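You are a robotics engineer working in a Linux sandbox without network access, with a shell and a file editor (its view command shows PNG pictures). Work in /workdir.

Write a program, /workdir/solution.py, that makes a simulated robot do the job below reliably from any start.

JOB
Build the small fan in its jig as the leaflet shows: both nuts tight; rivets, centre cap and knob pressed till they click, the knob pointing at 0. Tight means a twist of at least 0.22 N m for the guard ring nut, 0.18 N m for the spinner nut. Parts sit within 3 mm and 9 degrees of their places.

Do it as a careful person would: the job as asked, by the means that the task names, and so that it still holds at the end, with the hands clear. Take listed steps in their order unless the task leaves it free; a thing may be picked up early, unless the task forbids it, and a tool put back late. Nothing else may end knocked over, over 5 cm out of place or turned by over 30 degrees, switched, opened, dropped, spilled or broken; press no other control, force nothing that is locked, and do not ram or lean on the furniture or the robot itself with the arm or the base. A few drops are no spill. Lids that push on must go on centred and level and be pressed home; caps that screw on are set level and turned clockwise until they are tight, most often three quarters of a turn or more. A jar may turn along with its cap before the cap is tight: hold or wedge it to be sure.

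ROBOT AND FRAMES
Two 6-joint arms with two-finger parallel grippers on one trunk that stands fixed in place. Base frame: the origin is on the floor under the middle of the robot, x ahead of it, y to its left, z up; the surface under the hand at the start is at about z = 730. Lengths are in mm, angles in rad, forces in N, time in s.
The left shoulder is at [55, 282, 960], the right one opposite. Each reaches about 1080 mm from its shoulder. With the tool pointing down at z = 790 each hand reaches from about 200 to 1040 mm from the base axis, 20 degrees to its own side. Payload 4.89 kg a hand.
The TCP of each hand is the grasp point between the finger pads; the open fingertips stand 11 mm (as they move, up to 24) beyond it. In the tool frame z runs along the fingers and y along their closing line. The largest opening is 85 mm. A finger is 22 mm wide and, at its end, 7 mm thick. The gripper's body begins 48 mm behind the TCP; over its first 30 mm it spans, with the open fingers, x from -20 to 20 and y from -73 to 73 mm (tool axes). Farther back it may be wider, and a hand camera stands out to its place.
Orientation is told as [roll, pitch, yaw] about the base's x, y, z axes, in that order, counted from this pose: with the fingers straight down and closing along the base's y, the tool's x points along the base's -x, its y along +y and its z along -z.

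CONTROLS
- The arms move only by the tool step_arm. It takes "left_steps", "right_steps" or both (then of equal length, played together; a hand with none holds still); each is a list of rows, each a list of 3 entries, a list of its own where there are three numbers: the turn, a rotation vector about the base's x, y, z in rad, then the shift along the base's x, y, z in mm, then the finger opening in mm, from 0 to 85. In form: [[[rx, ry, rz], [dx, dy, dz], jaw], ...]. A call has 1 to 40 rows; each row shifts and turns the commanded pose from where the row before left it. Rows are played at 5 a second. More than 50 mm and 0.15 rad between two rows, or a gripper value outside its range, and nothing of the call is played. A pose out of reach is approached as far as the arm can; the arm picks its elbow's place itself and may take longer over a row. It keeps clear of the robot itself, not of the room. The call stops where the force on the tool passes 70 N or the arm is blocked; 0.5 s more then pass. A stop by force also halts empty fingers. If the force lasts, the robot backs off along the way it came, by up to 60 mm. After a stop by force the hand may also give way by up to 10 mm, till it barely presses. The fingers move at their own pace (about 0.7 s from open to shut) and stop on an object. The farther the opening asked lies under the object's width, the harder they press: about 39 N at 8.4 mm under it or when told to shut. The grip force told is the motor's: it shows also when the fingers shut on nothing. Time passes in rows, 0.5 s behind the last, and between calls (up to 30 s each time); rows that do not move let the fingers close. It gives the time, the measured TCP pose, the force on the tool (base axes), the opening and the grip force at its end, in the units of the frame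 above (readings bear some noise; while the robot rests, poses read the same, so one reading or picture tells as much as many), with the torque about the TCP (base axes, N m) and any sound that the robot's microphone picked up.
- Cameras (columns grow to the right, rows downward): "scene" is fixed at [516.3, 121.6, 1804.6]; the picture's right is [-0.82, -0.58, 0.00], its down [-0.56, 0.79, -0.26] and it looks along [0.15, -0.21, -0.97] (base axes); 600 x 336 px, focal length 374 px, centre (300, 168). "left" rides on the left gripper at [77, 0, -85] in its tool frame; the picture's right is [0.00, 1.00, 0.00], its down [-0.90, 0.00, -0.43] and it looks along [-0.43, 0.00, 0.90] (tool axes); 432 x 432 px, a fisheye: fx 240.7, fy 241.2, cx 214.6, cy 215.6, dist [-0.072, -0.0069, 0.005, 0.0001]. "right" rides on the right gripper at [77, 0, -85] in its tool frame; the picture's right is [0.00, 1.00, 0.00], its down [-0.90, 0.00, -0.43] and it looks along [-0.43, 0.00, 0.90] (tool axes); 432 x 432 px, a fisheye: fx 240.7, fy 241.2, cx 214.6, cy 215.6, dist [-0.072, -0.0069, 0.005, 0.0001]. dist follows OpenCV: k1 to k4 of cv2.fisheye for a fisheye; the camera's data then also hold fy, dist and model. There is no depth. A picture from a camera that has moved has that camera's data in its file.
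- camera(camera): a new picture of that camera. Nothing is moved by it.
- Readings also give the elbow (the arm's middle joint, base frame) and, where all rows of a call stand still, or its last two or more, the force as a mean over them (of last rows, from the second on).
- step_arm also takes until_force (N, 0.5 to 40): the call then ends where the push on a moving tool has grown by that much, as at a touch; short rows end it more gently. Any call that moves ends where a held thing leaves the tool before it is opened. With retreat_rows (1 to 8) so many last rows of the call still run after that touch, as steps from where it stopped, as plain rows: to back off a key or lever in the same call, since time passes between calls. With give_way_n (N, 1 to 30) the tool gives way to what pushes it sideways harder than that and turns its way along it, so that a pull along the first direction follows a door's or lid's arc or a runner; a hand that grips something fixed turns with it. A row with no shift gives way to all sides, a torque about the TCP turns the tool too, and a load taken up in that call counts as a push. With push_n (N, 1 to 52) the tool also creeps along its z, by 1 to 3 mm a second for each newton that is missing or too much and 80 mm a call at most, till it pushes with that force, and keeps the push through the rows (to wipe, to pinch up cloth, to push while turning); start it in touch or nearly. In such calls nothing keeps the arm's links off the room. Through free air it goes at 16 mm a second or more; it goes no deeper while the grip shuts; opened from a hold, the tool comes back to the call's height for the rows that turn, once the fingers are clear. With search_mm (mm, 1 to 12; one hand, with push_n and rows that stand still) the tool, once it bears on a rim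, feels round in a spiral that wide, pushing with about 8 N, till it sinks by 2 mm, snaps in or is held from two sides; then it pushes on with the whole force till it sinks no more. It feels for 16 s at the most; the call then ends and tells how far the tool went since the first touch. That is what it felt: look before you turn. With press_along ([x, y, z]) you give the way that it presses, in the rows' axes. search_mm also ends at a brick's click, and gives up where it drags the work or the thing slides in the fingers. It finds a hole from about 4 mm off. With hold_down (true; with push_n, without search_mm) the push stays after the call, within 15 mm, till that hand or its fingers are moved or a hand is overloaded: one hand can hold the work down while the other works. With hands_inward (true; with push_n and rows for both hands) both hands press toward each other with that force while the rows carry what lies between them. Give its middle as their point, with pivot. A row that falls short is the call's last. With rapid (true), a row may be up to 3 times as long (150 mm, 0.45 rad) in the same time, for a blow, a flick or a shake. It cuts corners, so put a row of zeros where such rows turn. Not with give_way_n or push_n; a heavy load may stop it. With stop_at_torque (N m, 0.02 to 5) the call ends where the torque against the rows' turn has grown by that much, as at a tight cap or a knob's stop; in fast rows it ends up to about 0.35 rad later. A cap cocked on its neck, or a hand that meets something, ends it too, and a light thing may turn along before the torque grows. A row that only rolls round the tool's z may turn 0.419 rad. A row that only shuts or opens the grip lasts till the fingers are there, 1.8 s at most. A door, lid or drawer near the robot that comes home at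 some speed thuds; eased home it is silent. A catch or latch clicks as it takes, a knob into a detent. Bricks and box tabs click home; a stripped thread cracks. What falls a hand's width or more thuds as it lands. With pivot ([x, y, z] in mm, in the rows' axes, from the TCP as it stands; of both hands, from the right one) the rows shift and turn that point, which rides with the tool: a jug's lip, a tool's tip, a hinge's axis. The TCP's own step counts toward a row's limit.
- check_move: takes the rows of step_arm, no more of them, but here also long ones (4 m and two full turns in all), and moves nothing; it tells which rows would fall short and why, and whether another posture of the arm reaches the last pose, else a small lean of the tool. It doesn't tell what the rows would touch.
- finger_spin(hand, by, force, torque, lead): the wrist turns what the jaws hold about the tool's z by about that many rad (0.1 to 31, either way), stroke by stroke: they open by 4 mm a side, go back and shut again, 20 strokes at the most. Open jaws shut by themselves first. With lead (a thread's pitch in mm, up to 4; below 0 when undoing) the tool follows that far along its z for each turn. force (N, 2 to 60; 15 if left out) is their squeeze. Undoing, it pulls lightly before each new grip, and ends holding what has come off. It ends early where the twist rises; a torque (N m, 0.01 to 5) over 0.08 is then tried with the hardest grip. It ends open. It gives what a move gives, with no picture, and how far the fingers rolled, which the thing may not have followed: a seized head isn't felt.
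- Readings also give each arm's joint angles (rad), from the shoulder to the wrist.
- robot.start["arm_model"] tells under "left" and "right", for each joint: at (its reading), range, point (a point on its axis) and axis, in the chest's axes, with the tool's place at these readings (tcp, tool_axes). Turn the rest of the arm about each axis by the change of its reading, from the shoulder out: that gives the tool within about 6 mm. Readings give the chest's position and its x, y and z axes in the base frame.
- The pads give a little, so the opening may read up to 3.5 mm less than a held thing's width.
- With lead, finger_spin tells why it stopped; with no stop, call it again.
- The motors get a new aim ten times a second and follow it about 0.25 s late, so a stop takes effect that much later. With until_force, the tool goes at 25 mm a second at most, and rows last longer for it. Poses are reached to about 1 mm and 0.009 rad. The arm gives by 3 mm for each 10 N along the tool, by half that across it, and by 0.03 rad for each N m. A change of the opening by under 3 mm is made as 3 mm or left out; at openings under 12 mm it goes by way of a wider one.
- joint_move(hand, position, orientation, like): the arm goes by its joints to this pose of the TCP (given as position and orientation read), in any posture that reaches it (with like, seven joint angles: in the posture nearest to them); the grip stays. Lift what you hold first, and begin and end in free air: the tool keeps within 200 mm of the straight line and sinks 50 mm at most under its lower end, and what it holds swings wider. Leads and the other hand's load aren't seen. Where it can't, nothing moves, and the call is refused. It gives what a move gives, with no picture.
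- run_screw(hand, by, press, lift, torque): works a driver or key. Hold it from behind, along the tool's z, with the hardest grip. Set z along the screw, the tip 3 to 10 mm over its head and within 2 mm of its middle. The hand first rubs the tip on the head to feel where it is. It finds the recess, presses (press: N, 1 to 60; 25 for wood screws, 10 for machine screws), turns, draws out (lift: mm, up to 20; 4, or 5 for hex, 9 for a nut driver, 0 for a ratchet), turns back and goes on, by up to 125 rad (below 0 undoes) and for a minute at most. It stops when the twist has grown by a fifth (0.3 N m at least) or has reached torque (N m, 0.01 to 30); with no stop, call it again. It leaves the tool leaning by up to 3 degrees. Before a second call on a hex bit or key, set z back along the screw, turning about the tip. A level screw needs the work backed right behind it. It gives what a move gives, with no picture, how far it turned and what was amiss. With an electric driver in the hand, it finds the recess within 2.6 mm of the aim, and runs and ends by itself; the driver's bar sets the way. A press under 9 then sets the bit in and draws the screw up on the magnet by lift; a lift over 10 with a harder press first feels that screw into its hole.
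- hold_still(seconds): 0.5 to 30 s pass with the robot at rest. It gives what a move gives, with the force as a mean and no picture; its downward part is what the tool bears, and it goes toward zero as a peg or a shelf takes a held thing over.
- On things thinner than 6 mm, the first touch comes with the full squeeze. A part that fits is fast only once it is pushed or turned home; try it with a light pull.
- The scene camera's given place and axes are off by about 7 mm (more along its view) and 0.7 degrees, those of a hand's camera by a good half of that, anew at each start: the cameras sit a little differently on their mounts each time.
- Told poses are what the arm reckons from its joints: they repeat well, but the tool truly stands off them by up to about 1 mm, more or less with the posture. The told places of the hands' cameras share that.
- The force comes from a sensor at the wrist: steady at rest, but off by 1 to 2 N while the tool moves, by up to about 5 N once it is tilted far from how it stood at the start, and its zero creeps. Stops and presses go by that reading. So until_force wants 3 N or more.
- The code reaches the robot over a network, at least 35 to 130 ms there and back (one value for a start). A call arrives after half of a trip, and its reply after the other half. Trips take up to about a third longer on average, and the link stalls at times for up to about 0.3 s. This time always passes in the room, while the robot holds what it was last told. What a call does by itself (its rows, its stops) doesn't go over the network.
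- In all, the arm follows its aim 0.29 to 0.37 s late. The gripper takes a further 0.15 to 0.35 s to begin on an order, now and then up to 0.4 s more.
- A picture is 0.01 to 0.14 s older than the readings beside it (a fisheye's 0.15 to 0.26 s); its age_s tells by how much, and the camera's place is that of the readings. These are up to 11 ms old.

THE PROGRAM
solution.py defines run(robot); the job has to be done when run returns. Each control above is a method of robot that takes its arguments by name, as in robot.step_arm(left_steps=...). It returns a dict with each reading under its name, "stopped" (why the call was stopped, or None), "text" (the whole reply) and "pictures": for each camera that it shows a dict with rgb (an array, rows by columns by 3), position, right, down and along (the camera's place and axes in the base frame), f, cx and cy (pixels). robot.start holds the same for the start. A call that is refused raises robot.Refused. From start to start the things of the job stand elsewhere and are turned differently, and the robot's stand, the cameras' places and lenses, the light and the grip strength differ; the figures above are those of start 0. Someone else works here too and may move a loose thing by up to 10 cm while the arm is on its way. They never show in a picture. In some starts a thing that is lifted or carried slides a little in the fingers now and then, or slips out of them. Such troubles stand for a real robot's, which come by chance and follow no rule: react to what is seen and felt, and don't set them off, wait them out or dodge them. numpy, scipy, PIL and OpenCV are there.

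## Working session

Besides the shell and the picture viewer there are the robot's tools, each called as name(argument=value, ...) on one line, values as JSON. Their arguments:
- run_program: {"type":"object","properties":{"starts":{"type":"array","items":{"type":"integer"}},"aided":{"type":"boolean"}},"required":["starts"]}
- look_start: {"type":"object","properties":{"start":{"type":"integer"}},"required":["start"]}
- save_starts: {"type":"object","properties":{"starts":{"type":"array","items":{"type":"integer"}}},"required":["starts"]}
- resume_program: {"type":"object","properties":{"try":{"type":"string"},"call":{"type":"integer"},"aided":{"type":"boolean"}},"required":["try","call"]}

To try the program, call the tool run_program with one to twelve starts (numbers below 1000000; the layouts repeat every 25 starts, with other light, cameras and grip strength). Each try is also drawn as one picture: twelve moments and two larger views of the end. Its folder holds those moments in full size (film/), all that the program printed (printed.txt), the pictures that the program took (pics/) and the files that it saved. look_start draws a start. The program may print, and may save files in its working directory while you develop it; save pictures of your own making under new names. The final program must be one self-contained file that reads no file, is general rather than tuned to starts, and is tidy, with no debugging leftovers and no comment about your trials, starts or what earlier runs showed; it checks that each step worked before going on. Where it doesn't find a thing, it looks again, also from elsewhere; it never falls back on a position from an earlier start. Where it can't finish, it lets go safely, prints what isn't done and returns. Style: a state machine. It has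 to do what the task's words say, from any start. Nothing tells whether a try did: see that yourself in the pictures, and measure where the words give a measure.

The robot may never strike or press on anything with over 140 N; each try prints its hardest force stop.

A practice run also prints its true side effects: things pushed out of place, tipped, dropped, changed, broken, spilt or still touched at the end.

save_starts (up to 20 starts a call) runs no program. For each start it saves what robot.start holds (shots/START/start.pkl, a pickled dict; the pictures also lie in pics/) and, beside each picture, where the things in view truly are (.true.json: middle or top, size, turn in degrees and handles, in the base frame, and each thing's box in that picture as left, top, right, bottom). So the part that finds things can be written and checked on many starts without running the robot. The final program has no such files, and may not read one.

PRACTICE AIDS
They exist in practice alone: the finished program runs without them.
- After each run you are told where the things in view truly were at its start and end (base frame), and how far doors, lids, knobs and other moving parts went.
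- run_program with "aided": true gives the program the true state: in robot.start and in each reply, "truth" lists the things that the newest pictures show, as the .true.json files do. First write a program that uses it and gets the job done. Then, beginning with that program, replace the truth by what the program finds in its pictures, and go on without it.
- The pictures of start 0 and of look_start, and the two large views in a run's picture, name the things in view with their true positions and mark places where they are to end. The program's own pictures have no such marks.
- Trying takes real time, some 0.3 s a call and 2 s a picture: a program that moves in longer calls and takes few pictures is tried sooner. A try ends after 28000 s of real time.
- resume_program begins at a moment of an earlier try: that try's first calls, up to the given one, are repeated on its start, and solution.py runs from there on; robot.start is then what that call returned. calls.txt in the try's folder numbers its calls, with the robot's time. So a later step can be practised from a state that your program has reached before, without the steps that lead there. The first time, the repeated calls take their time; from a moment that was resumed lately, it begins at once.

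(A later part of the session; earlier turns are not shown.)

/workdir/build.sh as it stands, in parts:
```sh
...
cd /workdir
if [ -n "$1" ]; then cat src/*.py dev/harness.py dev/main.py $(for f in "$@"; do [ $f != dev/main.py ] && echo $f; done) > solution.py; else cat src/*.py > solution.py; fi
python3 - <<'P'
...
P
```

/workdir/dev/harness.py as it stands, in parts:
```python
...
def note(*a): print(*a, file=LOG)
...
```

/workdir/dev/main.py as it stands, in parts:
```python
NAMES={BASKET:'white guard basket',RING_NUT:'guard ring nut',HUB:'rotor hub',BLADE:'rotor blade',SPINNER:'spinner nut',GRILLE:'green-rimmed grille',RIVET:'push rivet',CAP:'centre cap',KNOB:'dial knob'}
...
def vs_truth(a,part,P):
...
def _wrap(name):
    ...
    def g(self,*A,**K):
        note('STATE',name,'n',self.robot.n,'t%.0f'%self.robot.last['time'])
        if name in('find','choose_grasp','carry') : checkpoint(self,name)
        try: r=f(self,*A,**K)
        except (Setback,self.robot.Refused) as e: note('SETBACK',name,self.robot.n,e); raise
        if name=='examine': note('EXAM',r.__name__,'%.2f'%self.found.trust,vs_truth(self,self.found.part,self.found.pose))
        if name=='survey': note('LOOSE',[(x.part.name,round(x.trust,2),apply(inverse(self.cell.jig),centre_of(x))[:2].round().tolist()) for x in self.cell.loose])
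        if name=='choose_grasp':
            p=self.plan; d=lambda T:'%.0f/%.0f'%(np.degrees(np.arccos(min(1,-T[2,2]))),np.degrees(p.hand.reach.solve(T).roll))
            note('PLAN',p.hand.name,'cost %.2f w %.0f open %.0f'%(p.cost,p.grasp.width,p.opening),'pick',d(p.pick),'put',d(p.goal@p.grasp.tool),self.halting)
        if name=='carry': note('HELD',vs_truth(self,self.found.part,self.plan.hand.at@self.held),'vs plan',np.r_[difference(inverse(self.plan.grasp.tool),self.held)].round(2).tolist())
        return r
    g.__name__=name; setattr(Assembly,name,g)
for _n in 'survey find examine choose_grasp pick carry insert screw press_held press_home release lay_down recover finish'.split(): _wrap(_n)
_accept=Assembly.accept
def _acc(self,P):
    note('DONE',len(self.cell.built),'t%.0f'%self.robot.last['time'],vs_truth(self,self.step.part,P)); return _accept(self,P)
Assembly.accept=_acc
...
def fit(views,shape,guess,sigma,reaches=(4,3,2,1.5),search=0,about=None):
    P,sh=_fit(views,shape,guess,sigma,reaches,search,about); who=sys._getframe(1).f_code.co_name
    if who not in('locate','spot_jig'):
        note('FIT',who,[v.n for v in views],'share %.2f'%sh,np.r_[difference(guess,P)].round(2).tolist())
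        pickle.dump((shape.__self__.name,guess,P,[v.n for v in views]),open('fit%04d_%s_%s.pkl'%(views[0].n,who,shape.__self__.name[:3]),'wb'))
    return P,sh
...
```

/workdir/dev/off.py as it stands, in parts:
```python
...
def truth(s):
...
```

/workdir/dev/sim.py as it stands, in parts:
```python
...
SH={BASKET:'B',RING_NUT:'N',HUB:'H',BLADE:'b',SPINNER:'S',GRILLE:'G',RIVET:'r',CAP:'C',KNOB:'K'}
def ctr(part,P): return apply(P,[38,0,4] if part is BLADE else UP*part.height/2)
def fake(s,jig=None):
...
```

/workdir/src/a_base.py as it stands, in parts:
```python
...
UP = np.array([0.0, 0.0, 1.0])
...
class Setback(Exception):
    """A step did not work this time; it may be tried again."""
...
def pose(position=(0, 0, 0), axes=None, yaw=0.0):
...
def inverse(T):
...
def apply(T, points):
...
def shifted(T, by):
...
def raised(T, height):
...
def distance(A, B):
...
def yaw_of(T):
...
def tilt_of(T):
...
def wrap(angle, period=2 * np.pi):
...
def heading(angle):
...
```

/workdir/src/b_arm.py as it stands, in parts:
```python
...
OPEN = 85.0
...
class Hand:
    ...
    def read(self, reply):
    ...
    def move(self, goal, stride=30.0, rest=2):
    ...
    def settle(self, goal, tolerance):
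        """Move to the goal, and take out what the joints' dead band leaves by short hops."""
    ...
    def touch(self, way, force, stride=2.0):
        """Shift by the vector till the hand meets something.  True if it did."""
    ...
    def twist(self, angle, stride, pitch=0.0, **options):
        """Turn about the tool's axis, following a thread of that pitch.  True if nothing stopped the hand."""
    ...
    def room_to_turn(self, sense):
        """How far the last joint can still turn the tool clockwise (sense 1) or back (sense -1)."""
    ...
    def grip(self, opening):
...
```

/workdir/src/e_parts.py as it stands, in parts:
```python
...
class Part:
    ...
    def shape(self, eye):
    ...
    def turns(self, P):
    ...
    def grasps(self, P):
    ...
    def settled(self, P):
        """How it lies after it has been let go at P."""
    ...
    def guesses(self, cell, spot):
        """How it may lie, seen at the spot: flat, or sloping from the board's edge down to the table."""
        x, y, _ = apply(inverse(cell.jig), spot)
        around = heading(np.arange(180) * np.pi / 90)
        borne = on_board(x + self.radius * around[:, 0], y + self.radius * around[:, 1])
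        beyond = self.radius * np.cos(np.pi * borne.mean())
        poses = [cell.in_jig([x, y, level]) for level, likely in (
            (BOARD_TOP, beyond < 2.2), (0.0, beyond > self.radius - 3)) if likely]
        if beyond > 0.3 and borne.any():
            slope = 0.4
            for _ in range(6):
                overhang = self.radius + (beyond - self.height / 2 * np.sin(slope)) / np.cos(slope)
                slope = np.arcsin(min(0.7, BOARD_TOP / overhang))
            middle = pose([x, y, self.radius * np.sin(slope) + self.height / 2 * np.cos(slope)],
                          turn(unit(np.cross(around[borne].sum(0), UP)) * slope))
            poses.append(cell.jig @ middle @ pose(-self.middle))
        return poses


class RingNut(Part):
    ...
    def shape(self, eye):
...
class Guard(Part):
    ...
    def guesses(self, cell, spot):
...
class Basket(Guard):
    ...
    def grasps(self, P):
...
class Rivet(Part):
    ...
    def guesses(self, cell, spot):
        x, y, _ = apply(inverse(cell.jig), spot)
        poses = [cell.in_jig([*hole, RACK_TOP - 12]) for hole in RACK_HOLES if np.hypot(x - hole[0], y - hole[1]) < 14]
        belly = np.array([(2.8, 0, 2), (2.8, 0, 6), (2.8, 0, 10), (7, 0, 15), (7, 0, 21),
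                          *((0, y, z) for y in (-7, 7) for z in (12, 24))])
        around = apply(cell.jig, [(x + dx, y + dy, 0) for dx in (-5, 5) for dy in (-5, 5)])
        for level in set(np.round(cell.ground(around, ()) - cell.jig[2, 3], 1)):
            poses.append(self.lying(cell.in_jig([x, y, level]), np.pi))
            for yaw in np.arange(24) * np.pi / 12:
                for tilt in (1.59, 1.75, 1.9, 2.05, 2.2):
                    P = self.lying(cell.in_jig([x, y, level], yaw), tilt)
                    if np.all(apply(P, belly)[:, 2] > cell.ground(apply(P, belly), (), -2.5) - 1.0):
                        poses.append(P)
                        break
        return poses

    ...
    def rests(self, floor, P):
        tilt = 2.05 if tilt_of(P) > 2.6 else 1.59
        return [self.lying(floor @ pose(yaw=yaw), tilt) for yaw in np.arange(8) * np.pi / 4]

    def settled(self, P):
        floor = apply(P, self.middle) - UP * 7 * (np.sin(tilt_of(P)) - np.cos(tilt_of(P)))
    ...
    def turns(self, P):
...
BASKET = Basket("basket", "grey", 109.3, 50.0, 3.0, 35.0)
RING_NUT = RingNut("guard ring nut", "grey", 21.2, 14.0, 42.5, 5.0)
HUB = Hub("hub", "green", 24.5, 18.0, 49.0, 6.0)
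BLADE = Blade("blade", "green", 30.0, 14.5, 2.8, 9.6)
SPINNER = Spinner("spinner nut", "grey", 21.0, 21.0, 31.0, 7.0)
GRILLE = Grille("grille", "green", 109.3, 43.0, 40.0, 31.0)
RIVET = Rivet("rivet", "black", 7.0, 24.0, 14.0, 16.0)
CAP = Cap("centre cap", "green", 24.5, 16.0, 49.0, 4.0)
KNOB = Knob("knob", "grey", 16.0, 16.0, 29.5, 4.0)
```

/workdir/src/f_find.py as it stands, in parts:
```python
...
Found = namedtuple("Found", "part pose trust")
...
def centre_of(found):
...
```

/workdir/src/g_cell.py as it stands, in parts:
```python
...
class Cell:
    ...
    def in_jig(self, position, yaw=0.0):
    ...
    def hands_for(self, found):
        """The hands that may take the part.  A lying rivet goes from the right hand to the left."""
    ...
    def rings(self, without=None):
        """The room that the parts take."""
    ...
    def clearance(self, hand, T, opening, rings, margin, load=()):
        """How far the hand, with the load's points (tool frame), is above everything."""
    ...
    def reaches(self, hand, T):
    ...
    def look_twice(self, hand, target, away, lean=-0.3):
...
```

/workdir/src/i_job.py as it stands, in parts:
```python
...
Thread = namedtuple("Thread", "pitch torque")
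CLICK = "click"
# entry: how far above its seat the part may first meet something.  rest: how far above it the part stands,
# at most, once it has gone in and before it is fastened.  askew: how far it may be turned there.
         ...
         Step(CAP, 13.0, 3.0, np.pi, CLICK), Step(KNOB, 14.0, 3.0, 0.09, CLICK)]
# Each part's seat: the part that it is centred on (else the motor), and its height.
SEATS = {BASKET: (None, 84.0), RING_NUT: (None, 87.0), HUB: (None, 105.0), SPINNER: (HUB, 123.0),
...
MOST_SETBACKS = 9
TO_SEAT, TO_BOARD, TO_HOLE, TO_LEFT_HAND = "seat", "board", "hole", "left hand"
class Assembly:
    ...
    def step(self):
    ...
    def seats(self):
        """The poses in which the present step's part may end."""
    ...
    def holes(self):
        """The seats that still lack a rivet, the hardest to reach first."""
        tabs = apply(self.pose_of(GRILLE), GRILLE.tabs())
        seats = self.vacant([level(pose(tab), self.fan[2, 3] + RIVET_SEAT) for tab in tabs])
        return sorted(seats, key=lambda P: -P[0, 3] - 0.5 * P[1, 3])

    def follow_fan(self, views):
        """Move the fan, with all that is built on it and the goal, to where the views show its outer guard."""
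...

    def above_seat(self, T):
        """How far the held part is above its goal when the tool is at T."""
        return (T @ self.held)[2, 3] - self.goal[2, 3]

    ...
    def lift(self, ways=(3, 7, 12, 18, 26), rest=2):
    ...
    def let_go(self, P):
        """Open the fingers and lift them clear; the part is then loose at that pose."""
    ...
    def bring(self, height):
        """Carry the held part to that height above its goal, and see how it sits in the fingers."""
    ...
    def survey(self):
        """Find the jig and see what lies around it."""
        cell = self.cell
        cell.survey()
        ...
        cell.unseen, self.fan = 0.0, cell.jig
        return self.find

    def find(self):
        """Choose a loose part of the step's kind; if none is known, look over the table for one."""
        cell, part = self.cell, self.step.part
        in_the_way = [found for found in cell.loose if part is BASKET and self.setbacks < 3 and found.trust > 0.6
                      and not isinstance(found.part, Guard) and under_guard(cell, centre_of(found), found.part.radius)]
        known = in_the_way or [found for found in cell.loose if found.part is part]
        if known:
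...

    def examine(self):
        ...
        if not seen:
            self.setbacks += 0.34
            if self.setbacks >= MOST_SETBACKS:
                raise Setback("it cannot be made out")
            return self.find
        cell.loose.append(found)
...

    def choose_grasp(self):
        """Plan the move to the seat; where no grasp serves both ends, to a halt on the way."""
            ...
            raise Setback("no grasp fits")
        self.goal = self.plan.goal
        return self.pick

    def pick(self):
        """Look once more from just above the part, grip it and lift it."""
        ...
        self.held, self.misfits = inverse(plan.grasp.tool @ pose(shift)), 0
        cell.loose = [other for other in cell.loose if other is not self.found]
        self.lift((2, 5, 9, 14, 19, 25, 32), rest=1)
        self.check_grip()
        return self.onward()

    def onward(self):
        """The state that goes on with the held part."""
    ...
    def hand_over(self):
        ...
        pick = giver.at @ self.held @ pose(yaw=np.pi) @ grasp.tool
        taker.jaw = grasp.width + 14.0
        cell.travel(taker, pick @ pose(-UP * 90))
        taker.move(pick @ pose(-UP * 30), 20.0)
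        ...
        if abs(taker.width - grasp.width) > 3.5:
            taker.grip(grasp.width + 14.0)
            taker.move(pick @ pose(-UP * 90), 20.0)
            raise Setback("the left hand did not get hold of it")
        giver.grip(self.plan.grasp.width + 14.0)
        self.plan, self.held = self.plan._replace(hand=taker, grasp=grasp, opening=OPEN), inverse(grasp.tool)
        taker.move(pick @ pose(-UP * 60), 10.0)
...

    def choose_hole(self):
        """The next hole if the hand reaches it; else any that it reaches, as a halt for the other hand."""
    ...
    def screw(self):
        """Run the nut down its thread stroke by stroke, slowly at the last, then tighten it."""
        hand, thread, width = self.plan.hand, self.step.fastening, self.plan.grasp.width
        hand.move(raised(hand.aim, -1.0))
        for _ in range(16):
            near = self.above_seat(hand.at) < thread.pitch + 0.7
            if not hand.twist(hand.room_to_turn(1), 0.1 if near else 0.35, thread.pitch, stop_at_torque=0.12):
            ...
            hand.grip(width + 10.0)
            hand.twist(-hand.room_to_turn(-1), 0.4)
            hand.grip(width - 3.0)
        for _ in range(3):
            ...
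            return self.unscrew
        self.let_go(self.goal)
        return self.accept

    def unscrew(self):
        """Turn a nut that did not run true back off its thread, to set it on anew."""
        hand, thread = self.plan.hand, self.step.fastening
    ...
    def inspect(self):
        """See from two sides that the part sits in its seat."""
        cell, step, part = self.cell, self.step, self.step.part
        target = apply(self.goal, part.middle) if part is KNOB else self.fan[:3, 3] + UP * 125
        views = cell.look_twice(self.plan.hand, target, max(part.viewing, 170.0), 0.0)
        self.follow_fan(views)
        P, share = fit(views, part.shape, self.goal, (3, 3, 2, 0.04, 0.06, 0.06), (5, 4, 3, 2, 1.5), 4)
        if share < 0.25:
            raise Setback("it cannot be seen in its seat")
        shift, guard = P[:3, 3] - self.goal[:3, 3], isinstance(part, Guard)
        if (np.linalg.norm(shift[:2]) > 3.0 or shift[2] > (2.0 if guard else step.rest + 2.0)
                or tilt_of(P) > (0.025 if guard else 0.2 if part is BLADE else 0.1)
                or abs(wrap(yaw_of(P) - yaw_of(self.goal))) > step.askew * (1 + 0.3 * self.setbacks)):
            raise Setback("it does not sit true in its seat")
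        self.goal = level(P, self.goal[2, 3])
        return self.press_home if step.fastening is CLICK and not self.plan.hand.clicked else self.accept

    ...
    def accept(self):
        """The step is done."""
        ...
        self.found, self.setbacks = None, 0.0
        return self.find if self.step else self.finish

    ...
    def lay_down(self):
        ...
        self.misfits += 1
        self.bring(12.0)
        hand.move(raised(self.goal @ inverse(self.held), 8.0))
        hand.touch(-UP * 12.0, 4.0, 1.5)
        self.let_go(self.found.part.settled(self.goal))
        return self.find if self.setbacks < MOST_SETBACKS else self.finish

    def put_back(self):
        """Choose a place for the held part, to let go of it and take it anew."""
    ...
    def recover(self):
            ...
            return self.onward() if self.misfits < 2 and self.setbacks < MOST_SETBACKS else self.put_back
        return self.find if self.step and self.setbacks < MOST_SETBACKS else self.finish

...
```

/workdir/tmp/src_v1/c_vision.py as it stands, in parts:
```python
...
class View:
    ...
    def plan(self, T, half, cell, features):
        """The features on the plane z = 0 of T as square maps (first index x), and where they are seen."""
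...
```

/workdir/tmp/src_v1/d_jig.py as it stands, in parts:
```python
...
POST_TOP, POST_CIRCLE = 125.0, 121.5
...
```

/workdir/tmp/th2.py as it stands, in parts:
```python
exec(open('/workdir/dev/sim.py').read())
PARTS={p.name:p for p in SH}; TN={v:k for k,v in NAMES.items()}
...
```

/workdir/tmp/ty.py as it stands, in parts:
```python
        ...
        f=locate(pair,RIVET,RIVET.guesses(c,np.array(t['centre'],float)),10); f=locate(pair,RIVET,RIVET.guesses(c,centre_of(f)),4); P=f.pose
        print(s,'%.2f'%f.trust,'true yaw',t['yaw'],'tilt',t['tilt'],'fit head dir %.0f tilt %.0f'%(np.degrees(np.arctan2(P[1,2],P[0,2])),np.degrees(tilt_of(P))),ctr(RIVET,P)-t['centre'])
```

```bash
cd /workdir && python3 - <<'E'
def sub(f,a,b,n=1):
    s=open(f).read(); assert s.count(a)>=1,(f,a); assert n==0 or s.count(a)==n,(f,a,s.count(a)); open(f,'w').write(s.replace(a,b))
f='src/e_parts.py'
sub(f,"poses = [cell.in_jig([x, y, level]) for level, likely in (","poses = [cell.in_jig([x, y, floor]) for floor, likely in (")
sub(f,"for level in set(","for floor in set(")
sub(f,"cell.in_jig([x, y, level]), np.pi)","cell.in_jig([x, y, floor]), np.pi)")
sub(f,"cell.in_jig([x, y, level], yaw)","cell.in_jig([x, y, floor], yaw)")
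sub(f,"for yaw in np.arange(8) * np.pi / 4]\n\n    def settled","for yaw in np.arange(8) * np.pi / 4] + [floor]\n\n    def settled")
f='src/i_job.py'
s=open(f).read()
a=s.index("# entry: how far above"); b=s.index("# Each part's seat")
s=s[:a]+'''# How far a part that is let go in its seat may be off: sideways, upward, tilted and turned.
Leeway = namedtuple("Leeway", "aside up tilt turn")
# entry: how far above its seat the part may first meet something.  rest: how far above it the part stands,
# at most, once it has gone in and before it is fastened.
Step = namedtuple("Step", "part entry rest fastening leeway")
STEPS = [Step(BASKET, 48.0, 2.5, None, Leeway(3.0, 2.0, 0.025, 0.016)),
         Step(RING_NUT, 45.0, 15.0, Thread(2.0, 0.34), None),
         Step(HUB, 27.0, 2.5, None, Leeway(3.0, 3.5, 0.1, 0.12)),
         *[Step(BLADE, 17.5, 3.0, None, Leeway(4.5, 5.0, 0.2, 0.12))] * 3,
         Step(SPINNER, 10.0, 9.5, Thread(1.0, 0.29), None),
         Step(GRILLE, 14.0, 3.5, None, Leeway(3.0, 2.0, 0.025, 0.03)),
         *[Step(RIVET, 16.0, 4.0, CLICK, None)] * 4,
         Step(CAP, 13.0, 3.0, CLICK, Leeway(3.0, 5.0, 0.1, np.pi)),
         Step(KNOB, 14.0, 3.0, CLICK, Leeway(3.0, 5.0, 0.1, 0.09))]
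'''+s[b:]
open(f,'w').write(s)
sub(f,'''        cell, step, part = self.cell, self.step, self.step.part
        target = apply(self.goal, part.middle) if part is KNOB else self.fan[:3, 3] + UP * 125
        views = cell.look_twice(self.plan.hand, target, max(part.viewing, 170.0), 0.0)
        self.follow_fan(views)
        P, share = fit(views, part.shape, self.goal, (3, 3, 2, 0.04, 0.06, 0.06), (5, 4, 3, 2, 1.5), 4)
        if share < 0.25:
            raise Setback("it cannot be seen in its seat")
        shift, guard = P[:3, 3] - self.goal[:3, 3], isinstance(part, Guard)
        if (np.linalg.norm(shift[:2]) > 3.0 or shift[2] > (2.0 if guard else step.rest + 2.0)
                or tilt_of(P) > (0.025 if guard else 0.2 if part is BLADE else 0.1)
                or abs(wrap(yaw_of(P) - yaw_of(self.goal))) > step.askew * (1 + 0.3 * self.setbacks)):
            raise Setback("it does not sit true in its seat")
''','''        step, leeway, views = self.step, self.step.leeway, self.view_fan()
        P, share = fit(views, step.part.shape, self.goal, (3, 3, 2, 0.04, 0.06, 0.06), (5, 4, 3, 2, 1.5), 4)
        if share < 0.25:
            raise Setback("it cannot be seen in its seat")
        shift, turned = P[:3, 3] - self.goal[:3, 3], abs(wrap(yaw_of(P) - yaw_of(self.goal)))
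        if (np.linalg.norm(shift[:2]) > leeway.aside or shift[2] > leeway.up or tilt_of(P) > leeway.tilt
                or turned > leeway.turn + 0.005 * self.setbacks):
            raise Setback("it does not sit true in its seat")
''')
sub(f,'''    def above_seat(self, T):
''','''    def view_fan(self):
        """Two views of the part that was put in last."""
        part = self.step.part
        target = apply(self.goal, part.middle) if part is KNOB else self.fan[:3, 3] + UP * POST_TOP
        views = self.cell.look_twice(self.plan.hand, target, max(part.viewing, 170.0), 0.0)
        self.follow_fan(views)
        return views

    def above_seat(self, T):
''')
sub(f,'''        self.let_go(self.goal)
        return self.accept

    def unscrew''','''        self.let_go(self.goal)
        self.view_fan()
        return self.accept

    def unscrew''')
sub(f,'''            hand.twist(-hand.room_to_turn(-1), 0.4)
''','''            hand.move(shifted(hand.aim, (self.cell.jig - hand.aim)[:3, 3] * [1, 1, 0]), rest=0)
            hand.twist(-hand.room_to_turn(-1), 0.4)
''')
sub(f,'''        """Run the nut down its thread stroke by stroke, slowly at the last, then tighten it."""
''','''        """Run the nut down its thread stroke by stroke, slowly at the last, then tighten it.

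        The strokes are made about the jig's axis, which draws the fan to the middle of the posts.
        """
''')
sub(f,"grasp=grasp, opening=OPEN)","grasp=grasp, opening=taker_opening)")
sub(f,"""        taker.jaw = grasp.width + 14.0
""","""        taker.jaw = opening = grasp.width + 14.0
""")
sub(f,"taker_opening","opening")
sub(f,"            taker.grip(grasp.width + 14.0)\n","            taker.grip(opening)\n")
sub(f,'''        cell, part = self.cell, self.step.part
        in_the_way''','''        cell, part = self.cell, self.step.part
        if self.setbacks >= MOST_SETBACKS:
            return self.finish
        in_the_way''')
sub(f,'''            self.setbacks += 0.34
            if self.setbacks >= MOST_SETBACKS:
                raise Setback("it cannot be made out")
''','''            self.setbacks += 0.34
''')
sub(f,'''        self.goal = self.plan.goal
        return self.pick
''','''        self.goal = self.plan.goal
        self.setbacks += 0.0 if self.errand == TO_SEAT else 0.25
        return self.pick
''')
sub(f,"        return self.find if self.setbacks < MOST_SETBACKS else self.finish\n\n    def put_back","        return self.find\n\n    def put_back")
sub(f,"return self.find if self.step and self.setbacks < MOST_SETBACKS else self.finish","return self.find if self.step else self.finish")
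sub(f,'''        self.bring(12.0)
        hand.move(raised(self.goal @ inverse(self.held), 8.0))
        hand.touch(-UP * 12.0, 4.0, 1.5)
''','''        self.bring(18.0)
        hand.settle(raised(self.goal @ inverse(self.held), 14.0), 0.7)
        hand.touch(-UP * 18.0, 4.0, 1.5)
''')
sub(f,'''        cell.loose = [other for other in cell.loose if other is not self.found]
        self.lift((2, 5, 9, 14, 19, 25, 32), rest=1)
''','''        cell.loose = [other for other in cell.loose if other is not self.found]
        if self.step.fastening is CLICK and distance(seen, self.goal) < 3.0 and hand.touch(UP * 4.0, 4.0, 1.0):
            self.let_go(self.goal)       # it withstands a light pull in its seat: it is home
            return self.accept
        self.lift((2, 5, 9, 14, 19, 25, 32), rest=1)
''')
f='dev/main.py'
sub(f,"'survey find examine choose_grasp pick carry insert screw press_held press_home release lay_down recover finish'","'survey find examine choose_grasp pick hand_over choose_hole carry insert screw unscrew inspect press_home lay_down put_back recover finish'")
sub(f,"self.halting)","self.errand)")
sub(f,"""def _acc(self,P):
    note('DONE',len(self.cell.built),'t%.0f'%self.robot.last['time'],vs_truth(self,self.step.part,P)); return _accept(self,P)""","""def _acc(self):
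    F=[(t['centre'],t['yaw']) for t in self.robot.truth or [] if t['name']=='small fan body']
    note('DONE',len(self.cell.built),'t%.0f'%self.robot.last['time'],vs_truth(self,self.step.part,self.goal),'fan',apply(inverse(self.cell.jig),self.fan[:3,3])[:2].round(1),'%.1f'%np.degrees(yaw_of(self.fan)-yaw_of(self.cell.jig)),F); return _accept(self)""")
sub(f,"if name in('find','choose_grasp','carry')","if name in('find','choose_grasp','carry','recover')")
sub(f,"pickle.dump((shape.__self__.name,guess,P,[v.n for v in views]),open('fit%04d_%s_%s.pkl'%(views[0].n,who,shape.__self__.name[:3]),'wb'))","nm=getattr(getattr(shape,'__self__',None),'name','dial'); pickle.dump((nm,guess,P,[v.n for v in views]),open('fit%04d_%s_%s.pkl'%(views[0].n,who,nm[:3]),'wb'))")
sub(f,"round(x.trust,2)","round(float(x.trust),2)")
E
cat > tmp/tplan.py <<'E'
exec(open('/workdir/dev/sim.py').read())
def why(a):
    c=a.cell; f=a.found; P=f.pose; R=c.rings(without=f)
    print('  FAIL',f.part.name,apply(inverse(c.jig),centre_of(f)).round(1),'dir %.0f tilt %.0f'%(np.degrees(np.arctan2(P[1,2],P[0,2])),np.degrees(tilt_of(P))),end=' ')
    print('best clearance',max(max([c.clearance(h,Q@g.tool,g.width+4,R,0.7) if c.reaches(h,Q@g.tool) else -99 for Q in f.part.turns(P) for h in c.hands_for(f)]) for g in f.part.grasps(P)))
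lean=lambda T:int(round(np.degrees(np.arccos(min(1,-T[2,2])))))
for s in map(int,sys.argv[1:]):
    a=fake(s); c=a.cell; a.fan=c.jig; t0=time.time()
    for t in truth(s):
        if t['name'] not in NAMES: continue
        part=NAMES[t['name']]; cen=np.array(t['centre'],float); y=np.radians(t['yaw'])
        if part is RIVET:
            mid=cen+(5*heading(y)*np.sin(np.radians(t['tilt'])))
            P=min(part.guesses(c,mid),key=lambda P:abs(np.degrees(tilt_of(P))-t['tilt'])/20+abs(ctr(part,P)[2]-cen[2])/3+(5<t['tilt']<170)*abs(wrap(np.arctan2(P[1,2],P[0,2])-y)))
        else:
            P=min(part.guesses(c,cen+[15,0,0]*np.array(part is BLADE)),key=lambda P:abs(np.degrees(tilt_of(P))-t['tilt']))
            if part is not BLADE: P=P@pose(yaw=y+np.pi/2-yaw_of(P))
        c.loose.append(Found(part,P,1.0))
    out=[]
    while a.step:
        a.find(); part=a.found.part
        for k in range(5):
            try: a.choose_grasp()
            except Setback: out.append(SH[part]+':FAIL'); why(a); c.loose=[f for f in c.loose if f.pose is not a.found.pose]; a.goal=a.seats()[0]; break
            p=a.plan; c.loose=[f for f in c.loose if f is not a.found]; gap=(p.opening-p.grasp.width)/2
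            put=p.goal@p.grasp.tool
            out.append('%s%s%s%s%s'%(SH[part],p.hand.name[0].upper(),'' if gap>6 else '(%d)'%gap,'' if lean(p.pick)+lean(put)<3 else '%d>%d'%(lean(p.pick),lean(put)),{TO_SEAT:'',TO_HOLE:'~h',TO_BOARD:'~b',TO_LEFT_HAND:'~L'}[a.errand]))
            if a.errand==TO_LEFT_HAND:
                a.plan=p._replace(hand=c.left,grasp=RIVET.grasps(pose())[0]); r=a.choose_hole()
                out[-1]+={TO_SEAT:'',TO_HOLE:'~h'}[a.errand]+('!' if r.__name__!='carry' else '')
            if a.errand==TO_SEAT: break
            a.found=Found(part,part.settled(a.goal) if a.errand!=TO_HOLE else raised(a.goal,2.5),2.0); c.loose.append(a.found)
            if part is not a.step.part: break
        if part is a.step.part: a.accept()
    print(s,' '.join(out),'%.0fs'%(time.time()-t0),flush=True)
E
./build.sh dev/main.py; (python3 tmp/tplan.py 0 1 2 3 4 5 6 7 8 9 10 11 12 > tmp/o1 2>&1 &  python3 tmp/tplan.py 13 14 15 16 17 18 19 20 21 22 23 24 > tmp/o2 2>&1; wait); cat tmp/o1 tmp/o2
```

```text
built 2003 lines
  FAIL rivet [-211.9 -343.1   18.4] dir 0 tilt 117 best clearance -8.53908390811307
0 BL NL11>11~b NL HL bR bR bR SR18>0 GR rR17>17 rR rR(4)~b rR0>46~L r:FAIL CL17>6 KL 10s
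1 BL NL HL bR bR bR SL GR rR9>9 rR rR rR0>46~L CL KL 0s
2 BL NR HL6>6 bR bR bR9>9 SR19>1 GR6>6 rR29>29 rR17>17 rR~b rR0>46~L rR(4)~b rR0>46~L CL21>11 KL 2s
3 BL NL HL16>0 bR bR bR5>5 SL GR rR23>23 rR9>9 rR(4)0>46~L rR(4)~b rR0>46~L CL KL 1s
4 BL NL HL bR bR bR5>5 SL GR rR23>23 rR9>9 rR rR6>6~b rR0>46~L CL21>0 KL 1s
5 BL NL HL bR bR bR SL GR rR9>9 rR rR0>46~L rR0>46~L CL KL 0s
6 BL NL HL bR bR bR SL GR rR9>9 rR rR~b rR0>46~L rR~b rR0>46~L CL KL 2s
7 BL NL HL bR bR bR SL GR rR~b rR0>46~L rR(2)~b rR0>46~L~h rR rR~b rR0>46~L rR(4)0>46~L CL20>0 KL 3s
8 BL NL HL17>0 bR bR bR SL GR rR rR rR rR~b rR0>46~L CL14>0 KL 1s
9 NL17>17~b BL NL HL bR bR bR5>5 SL GR rR23>23 rR9>9 rR~b rR0>46~L rR(4)~b rR0>46~L CL15>0 KL30>1 2s
10 BL NL HL bR bR bR SL GR rR rR rR rR CL KL 0s
11 NR11>11~b BL NL HL bR bR bR5>5 SL23>0 GR rR23>23 rR9>9 rR~b rR0>46~L rR(4)0>18~b rR0>46~L CL KL 2s
12 BL NL HL bR bR bR SL GR rR9>9 rR rR rR~b rR0>46~L CL17>0 KL 1s
13 BL NL HL bR bR bR SL GR rR23>23 rR9>9 rR rR0>46~L CL17>0 KL24>0 1s
14 BL NL HL bR bR bR SL GR rR9>9 rR rR rR0>63~b rR0>46~L CL KL 1s
15 BL NR HL6>6 bR bR bR9>9 SR21>1 GR6>6 rR29>29 rR17>17 rR rR~b rR0>46~L CL6>6 KL 1s
16 HL6>6~b BL NL HL bR bR bR SL GR rR23>23 rR9>9 rR rR CL15>0 KL 1s
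17 SL6>6~b BL NL20>0 HL bR bR bR SL GR rR9>9 rR rR(4)0>46~L rR(2)0>46~L CL KL 1s
18 BL NL25>0 HL bR bR bR SL GR rR rR0>46~L~h rR rR~b rR0>46~L rR~b rR0>46~L CL KL 2s
19 BL NL HL bR bR bR5>5 SL GR rR23>23 rR9>9 rR rR0>46~L CL KL 1s
20 BL NR HR bR bR bR SR GR rR9>9 rR rR rR(2)0>46~L~h! rR~L~h! rR~L~h! rR~L~h! rR~L~h! CR KL 1s
21 BL NR HR bR bR bR9>9 SR18>1 GR rR29>29 rR9>9 rR rR0>46~L~h! rR~L~h! rR~L~h! rR~L~h! rR~L~h! CL21>11 KL 1s
22 BL NL HL bR bR bR SL GR rR9>9 rR rR rR(2)0>46~L CL18>0 KL 1s
23 BL NL HL bR bR bR SL GR rR rR rR0>46~L rR(4)0>18~b rR0>46~L CL KL 1s
24 BL NR HR bR bR bR9>9 SR GR rR29>29 rR9>9 rR rR~b rR0>46~L~h! rR~L~h! rR~L~h! rR~L~h! CL4>17 KL 1s
```

```bash
cd /workdir && python3 - <<'E'
def sub(f,a,b,n=1):
    s=open(f).read(); assert s.count(a)>=1,(f,a); assert n==0 or s.count(a)==n,(f,a,s.count(a)); open(f,'w').write(s.replace(a,b))
f='src/i_job.py'
sub(f,"the hardest to reach first.","the farthest from the left arm first.")
sub(f,"key=lambda P: -P[0, 3] - 0.5 * P[1, 3])","key=lambda P: -distance(P, pose(self.cell.left.reach.base)))")
E
cat > tmp/t.py <<'E'
exec(open('/workdir/dev/sim.py').read())
a=fake(0); c=a.cell
for t in truth(0):
    if t['name']=='push rivet' and t['tilt']>5:
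        print(t); cen=np.array(t['centre'],float); y=np.radians(t['yaw'])
        for sg in (1,-1):
            mid=cen+sg*5*heading(y)
            print(sg,[(round(np.degrees(np.arctan2(P[1,2],P[0,2]))),round(np.degrees(tilt_of(P))),round(ctr(RIVET,P)[2]-730)) for P in RIVET.guesses(c,mid)])
E
python3 tmp/t.py; python3 tmp/tplan.py 7 18 20 21 24 2
```

```text
{'name': 'push rivet', 'centre': [602.0, -405.0, 746.0], 'size': [14.0, 14.0, 24.0], 'yaw': 52.0, 'tilt': 91, 'foot_top_z': [738.0, 754.0]}
1 [(0, 180, 21), (0, 117, 21), (0, 180, 35), (0, 91, 30), (15, 91, 30), (30, 91, 30), (45, 91, 30), (60, 91, 30), (75, 91, 30), (90, 91, 30), (105, 91, 30), (120, 91, 30), (135, 91, 30), (150, 91, 30), (165, 91, 30), (180, 91, 30), (-165, 91, 30), (-150, 91, 30), (-135, 91, 30), (-120, 91, 30), (-105, 91, 30), (-90, 91, 30), (-75, 91, 30), (-60, 91, 30), (-45, 91, 30), (-30, 91, 30), (-15, 91, 30)]
-1 [(0, 180, 21), (0, 91, 16), (15, 91, 16), (30, 91, 16), (45, 91, 16), (60, 91, 16), (75, 91, 16), (90, 91, 16), (105, 91, 16), (120, 91, 16), (135, 91, 16), (150, 117, 21), (165, 117, 21), (180, 117, 21), (-165, 117, 21), (-150, 117, 21), (-135, 91, 16), (-120, 91, 16), (-105, 91, 16), (-90, 91, 16), (-75, 91, 16), (-60, 91, 16), (-45, 91, 16), (-30, 91, 16), (-15, 91, 16)]
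{'name': 'push rivet', 'centre': [650.0, -467.0, 739.0], 'size': [14.0, 14.0, 24.0], 'yaw': -57.0, 'tilt': 105, 'foot_top_z': [729.0, 750.0]}
1 [(0, 180, 12), (0, 91, 7), (15, 91, 7), (30, 91, 7), (45, 91, 7), (60, 91, 7), (75, 91, 7), (90, 91, 7), (105, 91, 7), (120, 91, 7), (135, 91, 7), (150, 91, 7), (165, 91, 7), (180, 91, 7), (-165, 91, 7), (-150, 91, 7), (-135, 91, 7), (-120, 91, 7), (-105, 91, 7), (-90, 91, 7), (-75, 91, 7), (-60, 91, 7), (-45, 91, 7), (-30, 91, 7), (-15, 91, 7)]
-1 [(0, 180, 12), (0, 91, 7), (75, 126, 13), (90, 91, 7), (105, 126, 13), (180, 91, 7), (-165, 100, 9), (-150, 100, 9), (-135, 109, 11), (-120, 109, 11), (-105, 117, 12), (-90, 126, 13), (-75, 117, 12), (-60, 109, 11), (-45, 109, 11), (-30, 100, 9), (-15, 100, 9), (0, 180, 21), (0, 91, 16), (15, 91, 16), (30, 91, 16), (45, 91, 16), (60, 91, 16), (75, 91, 16), (90, 91, 16), (105, 91, 16), (120, 91, 16), (135, 91, 16), (150, 91, 16), (165, 91, 16), (180, 91, 16), (-165, 91, 16), (-150, 91, 16), (-135, 91, 16), (-120, 91, 16), (-105, 117, 21), (-90, 117, 21), (-75, 117, 21), (-60, 91, 16), (-45, 91, 16), (-30, 91, 16), (-15, 91, 16)]
7 BL NL HL bR bR bR SL GR rR~b rR0>46~L~h rR rR(2)~b rR0>46~L rR~b rR0>46~L rR(4)0>46~L CL20>0 KL 3s
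18 BL NL25>0 HL bR bR bR SL GR rR rR0>46~L rR~b rR0>46~L rR~b rR0>46~L CL KL 1s
20 BL NR HR bR bR bR SR GR rR rR9>9 rR rR(2)0>46~L CR KL 1s
21 BL NR HR bR bR bR9>9 SR18>1 GR rR9>9 rR29>29 rR rR0>46~L CL21>11 KL 1s
24 BL NR HR bR bR bR9>9 SR GR rR9>9 rR29>29 rR rR~b rR0>46~L CL4>17 KL 1s
2 BL NR HL6>6 bR bR bR9>9 SR19>1 GR6>6 rR17>17 rR29>29 rR~b rR0>46~L rR(4)~b rR0>46~L CL21>11 KL 2s
```

```bash
cd /workdir && ./build.sh dev/main.py && tail -3 solution.py
```

```text
built 2003 lines
    if RESUME: a=restore(robot,*RESUME[:2]); a.run(getattr(a,RESUME[2]))
    else: Assembly(Spy(robot)).run()
RESUME=None
```

run_program(starts=[100,101,102,103,107,114], aided=true)

```text
start 100: the program ran to its end; ended at 308 s after 160 calls; force stops 0; side effects: none; picture: runs/022_start100/film.png
truly, at the start (base frame, mm): white guard basket middle [818.0, 212.0, 764.0], turned -90.0 degrees; rotor hub middle [665.0, 132.0, 748.0], turned -73.0 degrees; rotor blade middle [644.0, -164.0, 752.0], turned 0.0 degrees; rotor blade middle [644.0, -242.0, 752.0], turned 0.0 degrees; rotor blade middle [644.0, -320.0, 752.0], turned 0.0 degrees; green-rimmed grille middle [818.0, -328.0, 760.0], turned -90.0 degrees; guard ring nut middle [689.0, 45.0, 746.0], turned 179.0 degrees; spinner nut middle [581.0, 230.0, 746.0], turned -12.0 degrees; push rivet middle [601.0, -405.0, 746.0], turned 52.0 degrees; push rivet middle [668.0, -393.0, 753.0], turned -90.0 degrees; push rivet middle [650.0, -467.0, 739.0], turned -57.0 degrees; push rivet middle [668.0, -436.0, 753.0], turned -90.0 degrees; centre cap middle [650.0, 349.0, 745.0], turned 15.0 degrees; dial knob middle [646.0, 197.0, 747.0], turned 177.0 degrees; small fan body middle [734.0, -58.0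, 800.0], turned -90.0 degrees; fan jig board middle [763.0, -58.0, 792.0], turned -90.0 degrees
truly, at the end (base frame, mm): white guard basket middle [819.0, -59.0, 839.0], turned -91.0 degrees; rotor hub middle [665.0, 132.0, 748.0], turned -73.0 degrees; rotor blade middle [644.0, -164.0, 752.0], turned 0.0 degrees; rotor blade middle [644.0, -242.0, 752.0], turned 0.0 degrees; rotor blade middle [644.0, -320.0, 752.0], turned 0.0 degrees; green-rimmed grille middle [818.0, -328.0, 760.0], turned -90.0 degrees; guard ring nut middle [689.0, 45.0, 746.0], turned 179.0 degrees; spinner nut middle [581.0, 230.0, 746.0], turned -12.0 degrees; push rivet middle [601.0, -405.0, 746.0], turned 52.0 degrees; push rivet middle [668.0, -393.0, 753.0], turned -90.0 degrees; push rivet middle [650.0, -467.0, 739.0], turned -56.0 degrees; push rivet middle [668.0, -436.0, 753.0], turned -90.0 degrees; centre cap middle [650.0, 349.0, 745.0], turned 15.0 degrees; dial knob middle [646.0, 197.0, 747.0], turned 177.0 degrees
guard ring nut: the fingers met something on the way down
guard ring nut: the fingers met something on the way down
guard ring nut: the fingers met something on the way down
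guard ring nut: the fingers met something on the way down
guard ring nut: the fingers met something on the way down
guard ring nut: the fingers met something on the way down
guard ring nut: the fingers met something on the way down
guard ring nut: the fingers met something on the way down
Not done: guard ring nut, hub, blade, blade, blade, spinner nut, grille, rivet, rivet, rivet, rivet, centre cap, knob

start 101: the program ran to its end; ended at 168 s after 74 calls; force stops 0; side effects: none; picture: runs/022_start101/film.png
truly, at the start (base frame, mm): white guard basket middle [803.0, 232.0, 764.0], turned 86.0 degrees; rotor hub middle [567.0, 163.0, 748.0], turned 50.0 degrees; rotor blade middle [594.0, -114.0, 752.0], turned 0.0 degrees; rotor blade middle [594.0, -192.0, 752.0], turned 0.0 degrees; rotor blade middle [594.0, -270.0, 752.0], turned 0.0 degrees; green-rimmed grille middle [788.0, -365.0, 760.0], turned 103.0 degrees; guard ring nut middle [598.0, 92.0, 746.0], turned -90.0 degrees; spinner nut middle [598.0, 237.0, 749.0], turned -90.0 degrees; push rivet middle [573.0, -343.0, 753.0], turned -90.0 degrees; push rivet middle [618.0, -343.0, 753.0], turned -90.0 degrees; push rivet middle [546.0, -385.0, 746.0], turned 11.0 degrees; push rivet middle [618.0, -386.0, 753.0], turned -90.0 degrees; centre cap middle [630.0, 333.0, 747.0], turned -13.0 degrees; dial knob middle [569.0, 301.0, 747.0], turned -77.0 degrees; small fan body middle [684.0, -8.0, 800.0], turned -90.0 degrees; fan jig board middle [713.0, -8.0, 792.0], turned -90.0 degrees
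truly, at the end (base frame, mm): white guard basket middle [803.0, 232.0, 764.0], turned 86.0 degrees; rotor hub middle [567.0, 163.0, 748.0], turned 50.0 degrees; rotor blade middle [594.0, -114.0, 752.0], turned 0.0 degrees; rotor blade middle [594.0, -192.0, 752.0], turned 0.0 degrees; rotor blade middle [594.0, -270.0, 752.0], turned 0.0 degrees; green-rimmed grille middle [788.0, -365.0, 760.0], turned 103.0 degrees; guard ring nut middle [598.0, 92.0, 746.0], turned -90.0 degrees; spinner nut middle [598.0, 237.0, 749.0], turned -90.0 degrees; push rivet middle [573.0, -343.0, 753.0], turned -90.0 degrees; push rivet middle [618.0, -343.0, 753.0], turned -90.0 degrees; push rivet middle [546.0, -385.0, 746.0], turned 11.0 degrees; push rivet middle [618.0, -386.0, 753.0], turned -90.0 degrees; centre cap middle [630.0, 333.0, 747.0], turned -13.0 degrees; dial knob middle [569.0, 301.0, 747.0], turned -77.0 degrees; small fan body middle [684.0, -8.0, 800.0], turned -90.0 degrees
basket: the pictures of the jig do not agree
basket: the pictures of the jig do not agree
basket: the pictures of the jig do not agree
Not done: basket, guard ring nut, hub, blade, blade, blade, spinner nut, grille, rivet, rivet, rivet, rivet, centre cap, knob

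start 102: the program ran to its end; ended at 614 s after 270 calls; force stops 0; side effects: none; picture: runs/022_start102/film.png
truly, at the start (base frame, mm): white guard basket middle [930.0, 333.0, 764.0], turned 180.0 degrees; rotor hub middle [698.0, 167.0, 748.0], turned -90.0 degrees; rotor blade middle [694.0, -114.0, 752.0], turned 0.0 degrees; rotor blade middle [694.0, -192.0, 752.0], turned 0.0 degrees; rotor blade middle [694.0, -270.0, 752.0], turned 0.0 degrees; green-rimmed grille middle [893.0, -348.0, 760.0], turned -86.0 degrees; guard ring nut middle [698.0, 92.0, 746.0], turned -90.0 degrees; spinner nut middle [631.0, 320.0, 746.0], turned 129.0 degrees; push rivet middle [673.0, -343.0, 753.0], turned -90.0 degrees; push rivet middle [722.0, -320.0, 746.0], turned 85.0 degrees; push rivet middle [630.0, -375.0, 737.0], turned 128.0 degrees; push rivet middle [718.0, -386.0, 753.0], turned -90.0 degrees; centre cap middle [676.0, 395.0, 746.0], turned -179.0 degrees; dial knob middle [748.0, 321.0, 747.0], turned -59.0 degrees; small fan body middle [784.0, -8.0, 800.0], turned -90.0 degrees; fan jig board middle [813.0, -8.0, 792.0], turned -90.0 degrees
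truly, at the end (base frame, mm): white guard basket middle [869.0, -8.0, 839.0], turned -179.0 degrees; rotor hub middle [868.0, -7.0, 844.0], turned -89.0 degrees; rotor blade middle [842.0, 38.0, 840.0], turned 121.0 degrees; rotor blade middle [921.0, -6.0, 840.0], turned 1.0 degrees; rotor blade middle [843.0, -53.0, 840.0], turned -119.0 degrees; green-rimmed grille middle [893.0, -348.0, 760.0], turned -86.0 degrees; spinner nut middle [631.0, 320.0, 746.0], turned 129.0 degrees; push rivet middle [673.0, -343.0, 753.0], turned -90.0 degrees; push rivet middle [722.0, -320.0, 746.0], turned 85.0 degrees; push rivet middle [630.0, -375.0, 737.0], turned 128.0 degrees; centre cap middle [676.0, 395.0, 746.0], turned -179.0 degrees; dial knob middle [748.0, 321.0, 747.0], turned -59.0 degrees
blade: no grasp fits
spinner nut: no grasp fits
spinner nut: no grasp fits
spinner nut: no grasp fits
spinner nut: no grasp fits
spinner nut: no grasp fits
spinner nut: no grasp fits
spinner nut: no grasp fits
spinner nut: no grasp fits
spinner nut: no grasp fits
Not done: spinner nut, grille, rivet, rivet, rivet, rivet, centre cap, knob

start 103: the program ran to its end; ended at 1147 s after 515 calls; force stops 0; side effects: none; picture: runs/022_start103/film.png
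truly, at the start (base frame, mm): white guard basket middle [846.0, 284.0, 764.0], turned 85.0 degrees; rotor hub middle [581.0, 123.0, 745.0], turned 170.0 degrees; rotor blade middle [644.0, -114.0, 752.0], turned 0.0 degrees; rotor blade middle [644.0, -192.0, 752.0], turned 0.0 degrees; rotor blade middle [644.0, -270.0, 752.0], turned 0.0 degrees; green-rimmed grille middle [849.0, -327.0, 760.0], turned 16.0 degrees; guard ring nut middle [649.0, 106.0, 746.0], turned -93.0 degrees; spinner nut middle [648.0, 237.0, 749.0], turned -90.0 degrees; push rivet middle [596.0, -342.0, 746.0], turned 9.0 degrees; push rivet middle [668.0, -343.0, 753.0], turned -90.0 degrees; push rivet middle [603.0, -373.0, 746.0], turned -97.0 degrees; push rivet middle [668.0, -386.0, 753.0], turned -90.0 degrees; centre cap middle [613.0, 344.0, 747.0], turned 85.0 degrees; dial knob middle [595.0, 265.0, 747.0], turned -87.0 degrees; small fan body middle [734.0, -8.0, 800.0], turned -90.0 degrees; fan jig board middle [763.0, -8.0, 792.0], turned -90.0 degrees
truly, at the end (base frame, mm): white guard basket middle [820.0, -5.0, 839.0], turned 91.0 degrees; rotor hub middle [820.0, -6.0, 844.0], turned 151.0 degrees; rotor blade middle [872.0, -5.0, 841.0], turned 1.0 degrees; rotor blade middle [794.0, 40.0, 841.0], turned 121.0 degrees; rotor blade middle [794.0, -51.0, 841.0], turned -119.0 degrees; green-rimmed grille middle [820.0, -5.0, 879.0], turned 1.0 degrees; guard ring nut middle [820.0, -6.0, 824.0], turned -95.0 degrees; spinner nut middle [820.0, -6.0, 863.0], turned -97.0 degrees; push rivet middle [596.0, -341.0, 746.0], turned 90.0 degrees; push rivet middle [907.0, -93.0, 867.0], turned -83.0 degrees; push rivet middle [748.0, 151.0, 751.0], turned -37.0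 degrees; push rivet middle [733.0, 79.0, 862.0], turned -34.0 degrees; centre cap middle [613.0, 344.0, 747.0], turned 85.0 degrees; dial knob middle [595.0, 265.0, 747.0], turned -87.0 degrees
rivet: it did not click
rivet: it did not click
rivet: the fingers are 0.0 mm apart, not on the part
rivet: the fingers are 0.0 mm apart, not on the part
rivet: the right hand was held up: stopped in row 3 (right hand): the held thing left the tool; the commanded pose is now the measured one
rivet: no grasp fits
rivet: it stands 8.3 mm above its seat
rivet: it stands 14.4 mm above its seat
Not done: rivet, rivet, rivet, rivet, centre cap, knob

start 107: the program ran to its end; ended at 1213 s after 561 calls; force stops 0; side effects: none; picture: runs/022_start107/film.png
truly, at the start (base frame, mm): white guard basket middle [779.0, 316.0, 764.0], turned -74.0 degrees; rotor hub middle [555.0, 109.0, 748.0], turned -95.0 degrees; rotor blade middle [594.0, -163.0, 752.0], turned 0.0 degrees; rotor blade middle [594.0, -241.0, 752.0], turned 0.0 degrees; rotor blade middle [594.0, -319.0, 752.0], turned 0.0 degrees; green-rimmed grille middle [795.0, -358.0, 760.0], turned 96.0 degrees; guard ring nut middle [598.0, 42.0, 746.0], turned -90.0 degrees; spinner nut middle [598.0, 187.0, 749.0], turned -90.0 degrees; push rivet middle [561.0, -367.0, 746.0], turned 36.0 degrees; push rivet middle [641.0, -393.0, 746.0], turned 117.0 degrees; push rivet middle [549.0, -411.0, 746.0], turned 70.0 degrees; push rivet middle [644.0, -429.0, 746.0], turned 151.0 degrees; centre cap middle [537.0, 298.0, 745.0], turned 3.0 degrees; dial knob middle [598.0, 247.0, 747.0], turned -65.0 degrees; small fan body middle [684.0, -58.0, 800.0], turned -90.0 degrees; fan jig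 board middle [713.0, -58.0, 792.0], turned -90.0 degrees
truly, at the end (base frame, mm): white guard basket middle [769.0, -58.0, 839.0], turned -91.0 degrees; rotor hub middle [768.0, -59.0, 844.0], turned -90.0 degrees; rotor blade middle [821.0, -60.0, 841.0], turned 0.0 degrees; rotor blade middle [743.0, -13.0, 841.0], turned 120.0 degrees; rotor blade middle [741.0, -104.0, 841.0], turned -121.0 degrees; green-rimmed grille middle [769.0, -58.0, 879.0], turned 89.0 degrees; guard ring nut middle [769.0, -59.0, 824.0], turned -82.0 degrees; spinner nut middle [769.0, -59.0, 863.0], turned -149.0 degrees; push rivet middle [685.0, 28.0, 862.0], turned -27.0 degrees; push rivet middle [856.0, 27.0, 862.0], turned 24.0 degrees; push rivet middle [683.0, -143.0, 862.0], turned 47.0 degrees; centre cap middle [769.0, -58.0, 898.0], turned -29.0 degrees; dial knob middle [601.0, -58.0, 784.0], turned -92.0 degrees
blade: the right hand was held up: stopped in row 9 (right hand): the held thing left the tool; the commanded pose is now the measured one
The fan is built.

start 114: the program ran to its end; ended at 1022 s after 455 calls; force stops 9, the hardest at 219 N; side effects: none; picture: runs/022_start114/film.png
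truly, at the start (base frame, mm): white guard basket middle [785.0, 243.0, 764.0], turned -169.0 degrees; rotor hub middle [567.0, 165.0, 748.0], turned 163.0 degrees; rotor blade middle [594.0, -113.0, 752.0], turned 0.0 degrees; rotor blade middle [594.0, -191.0, 752.0], turned 0.0 degrees; rotor blade middle [594.0, -269.0, 752.0], turned 0.0 degrees; green-rimmed grille middle [768.0, -278.0, 760.0], turned -90.0 degrees; guard ring nut middle [565.0, 94.0, 746.0], turned -74.0 degrees; spinner nut middle [598.0, 237.0, 749.0], turned -90.0 degrees; push rivet middle [573.0, -343.0, 753.0], turned -90.0 degrees; push rivet middle [618.0, -343.0, 753.0], turned -90.0 degrees; push rivet middle [570.0, -419.0, 742.0], turned -59.0 degrees; push rivet middle [618.0, -386.0, 753.0], turned -90.0 degrees; centre cap middle [598.0, 357.0, 747.0], turned -90.0 degrees; dial knob middle [598.0, 297.0, 747.0], turned -65.0 degrees; small fan body middle [684.0, -8.0, 800.0], turned -90.0 degrees; fan jig board middle [713.0, -8.0, 792.0], turned -90.0 degrees
truly, at the end (base frame, mm): white guard basket middle [769.0, -9.0, 839.0], turned -180.0 degrees; rotor hub middle [768.0, -9.0, 844.0], turned 149.0 degrees; rotor blade middle [740.0, -54.0, 841.0], turned -120.0 degrees; rotor blade middle [820.0, -11.0, 841.0], turned 0.0 degrees; rotor blade middle [742.0, 37.0, 841.0], turned 120.0 degrees; green-rimmed grille middle [769.0, -9.0, 879.0], turned -90.0 degrees; guard ring nut middle [768.0, -9.0, 824.0], turned -70.0 degrees; spinner nut middle [768.0, -9.0, 863.0], turned -127.0 degrees; push rivet middle [854.0, 77.0, 862.0], turned -47.0 degrees; push rivet middle [854.0, -95.0, 862.0], turned -112.0 degrees; push rivet middle [570.0, -419.0, 742.0],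 turned -59.0 degrees; push rivet middle [683.0, -95.0, 862.0], turned -51.0 degrees; centre cap middle [598.0, 357.0, 747.0], turned -90.0 degrees; dial knob middle [598.0, 297.0, 747.0], turned -65.0 degrees
blade: it does not sit true in its seat
blade: it does not sit true in its seat
rivet: the right hand was held up: stopped in row 33 (right hand): the force on the tool passed its limit at 214 N (the readings are from after the stop); the commanded pose is now the measured one
rivet: the right hand was held up: stopped in row 26 (right hand): the force on the tool passed its limit at 175 N (the readings are from after the stop); the commanded pose is now the measured one
rivet: the right hand was held up: stopped in row 26 (right hand): the force on the tool passed its limit at 219 N (the readings are from after the stop); the commanded pose is now the measured one
rivet: the right hand was held up: stopped in row 26 (right hand): the force on the tool passed its limit at 194 N (the readings are from after the stop); the commanded pose is now the measured one
rivet: the right hand was held up: stopped in row 26 (right hand): the force on the tool passed its limit at 216 N (the readings are from after the stop); the commanded pose is now the measured one
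rivet: the right hand was held up: stopped in row 26 (right hand): the force on the tool passed its limit at 154 N (the readings are from after the stop); the commanded pose is now the measured one
rivet: the right hand was held up: stopped in row 26 (right hand): the force on the tool passed its limit at 161 N (the readings are from after the stop); the commanded pose is now the measured one
rivet: the right hand was held up: stopped in row 26 (right hand): the force on the tool passed its limit at 188 N (the readings are from after the stop); the commanded pose is now the measured one
rivet: the right hand was held up: stopped in row 26 (right hand): the force on the tool passed its limit at 199 N (the readings are from after the stop); the commanded pose is now the measured one
Not done: rivet, centre cap, knob
```

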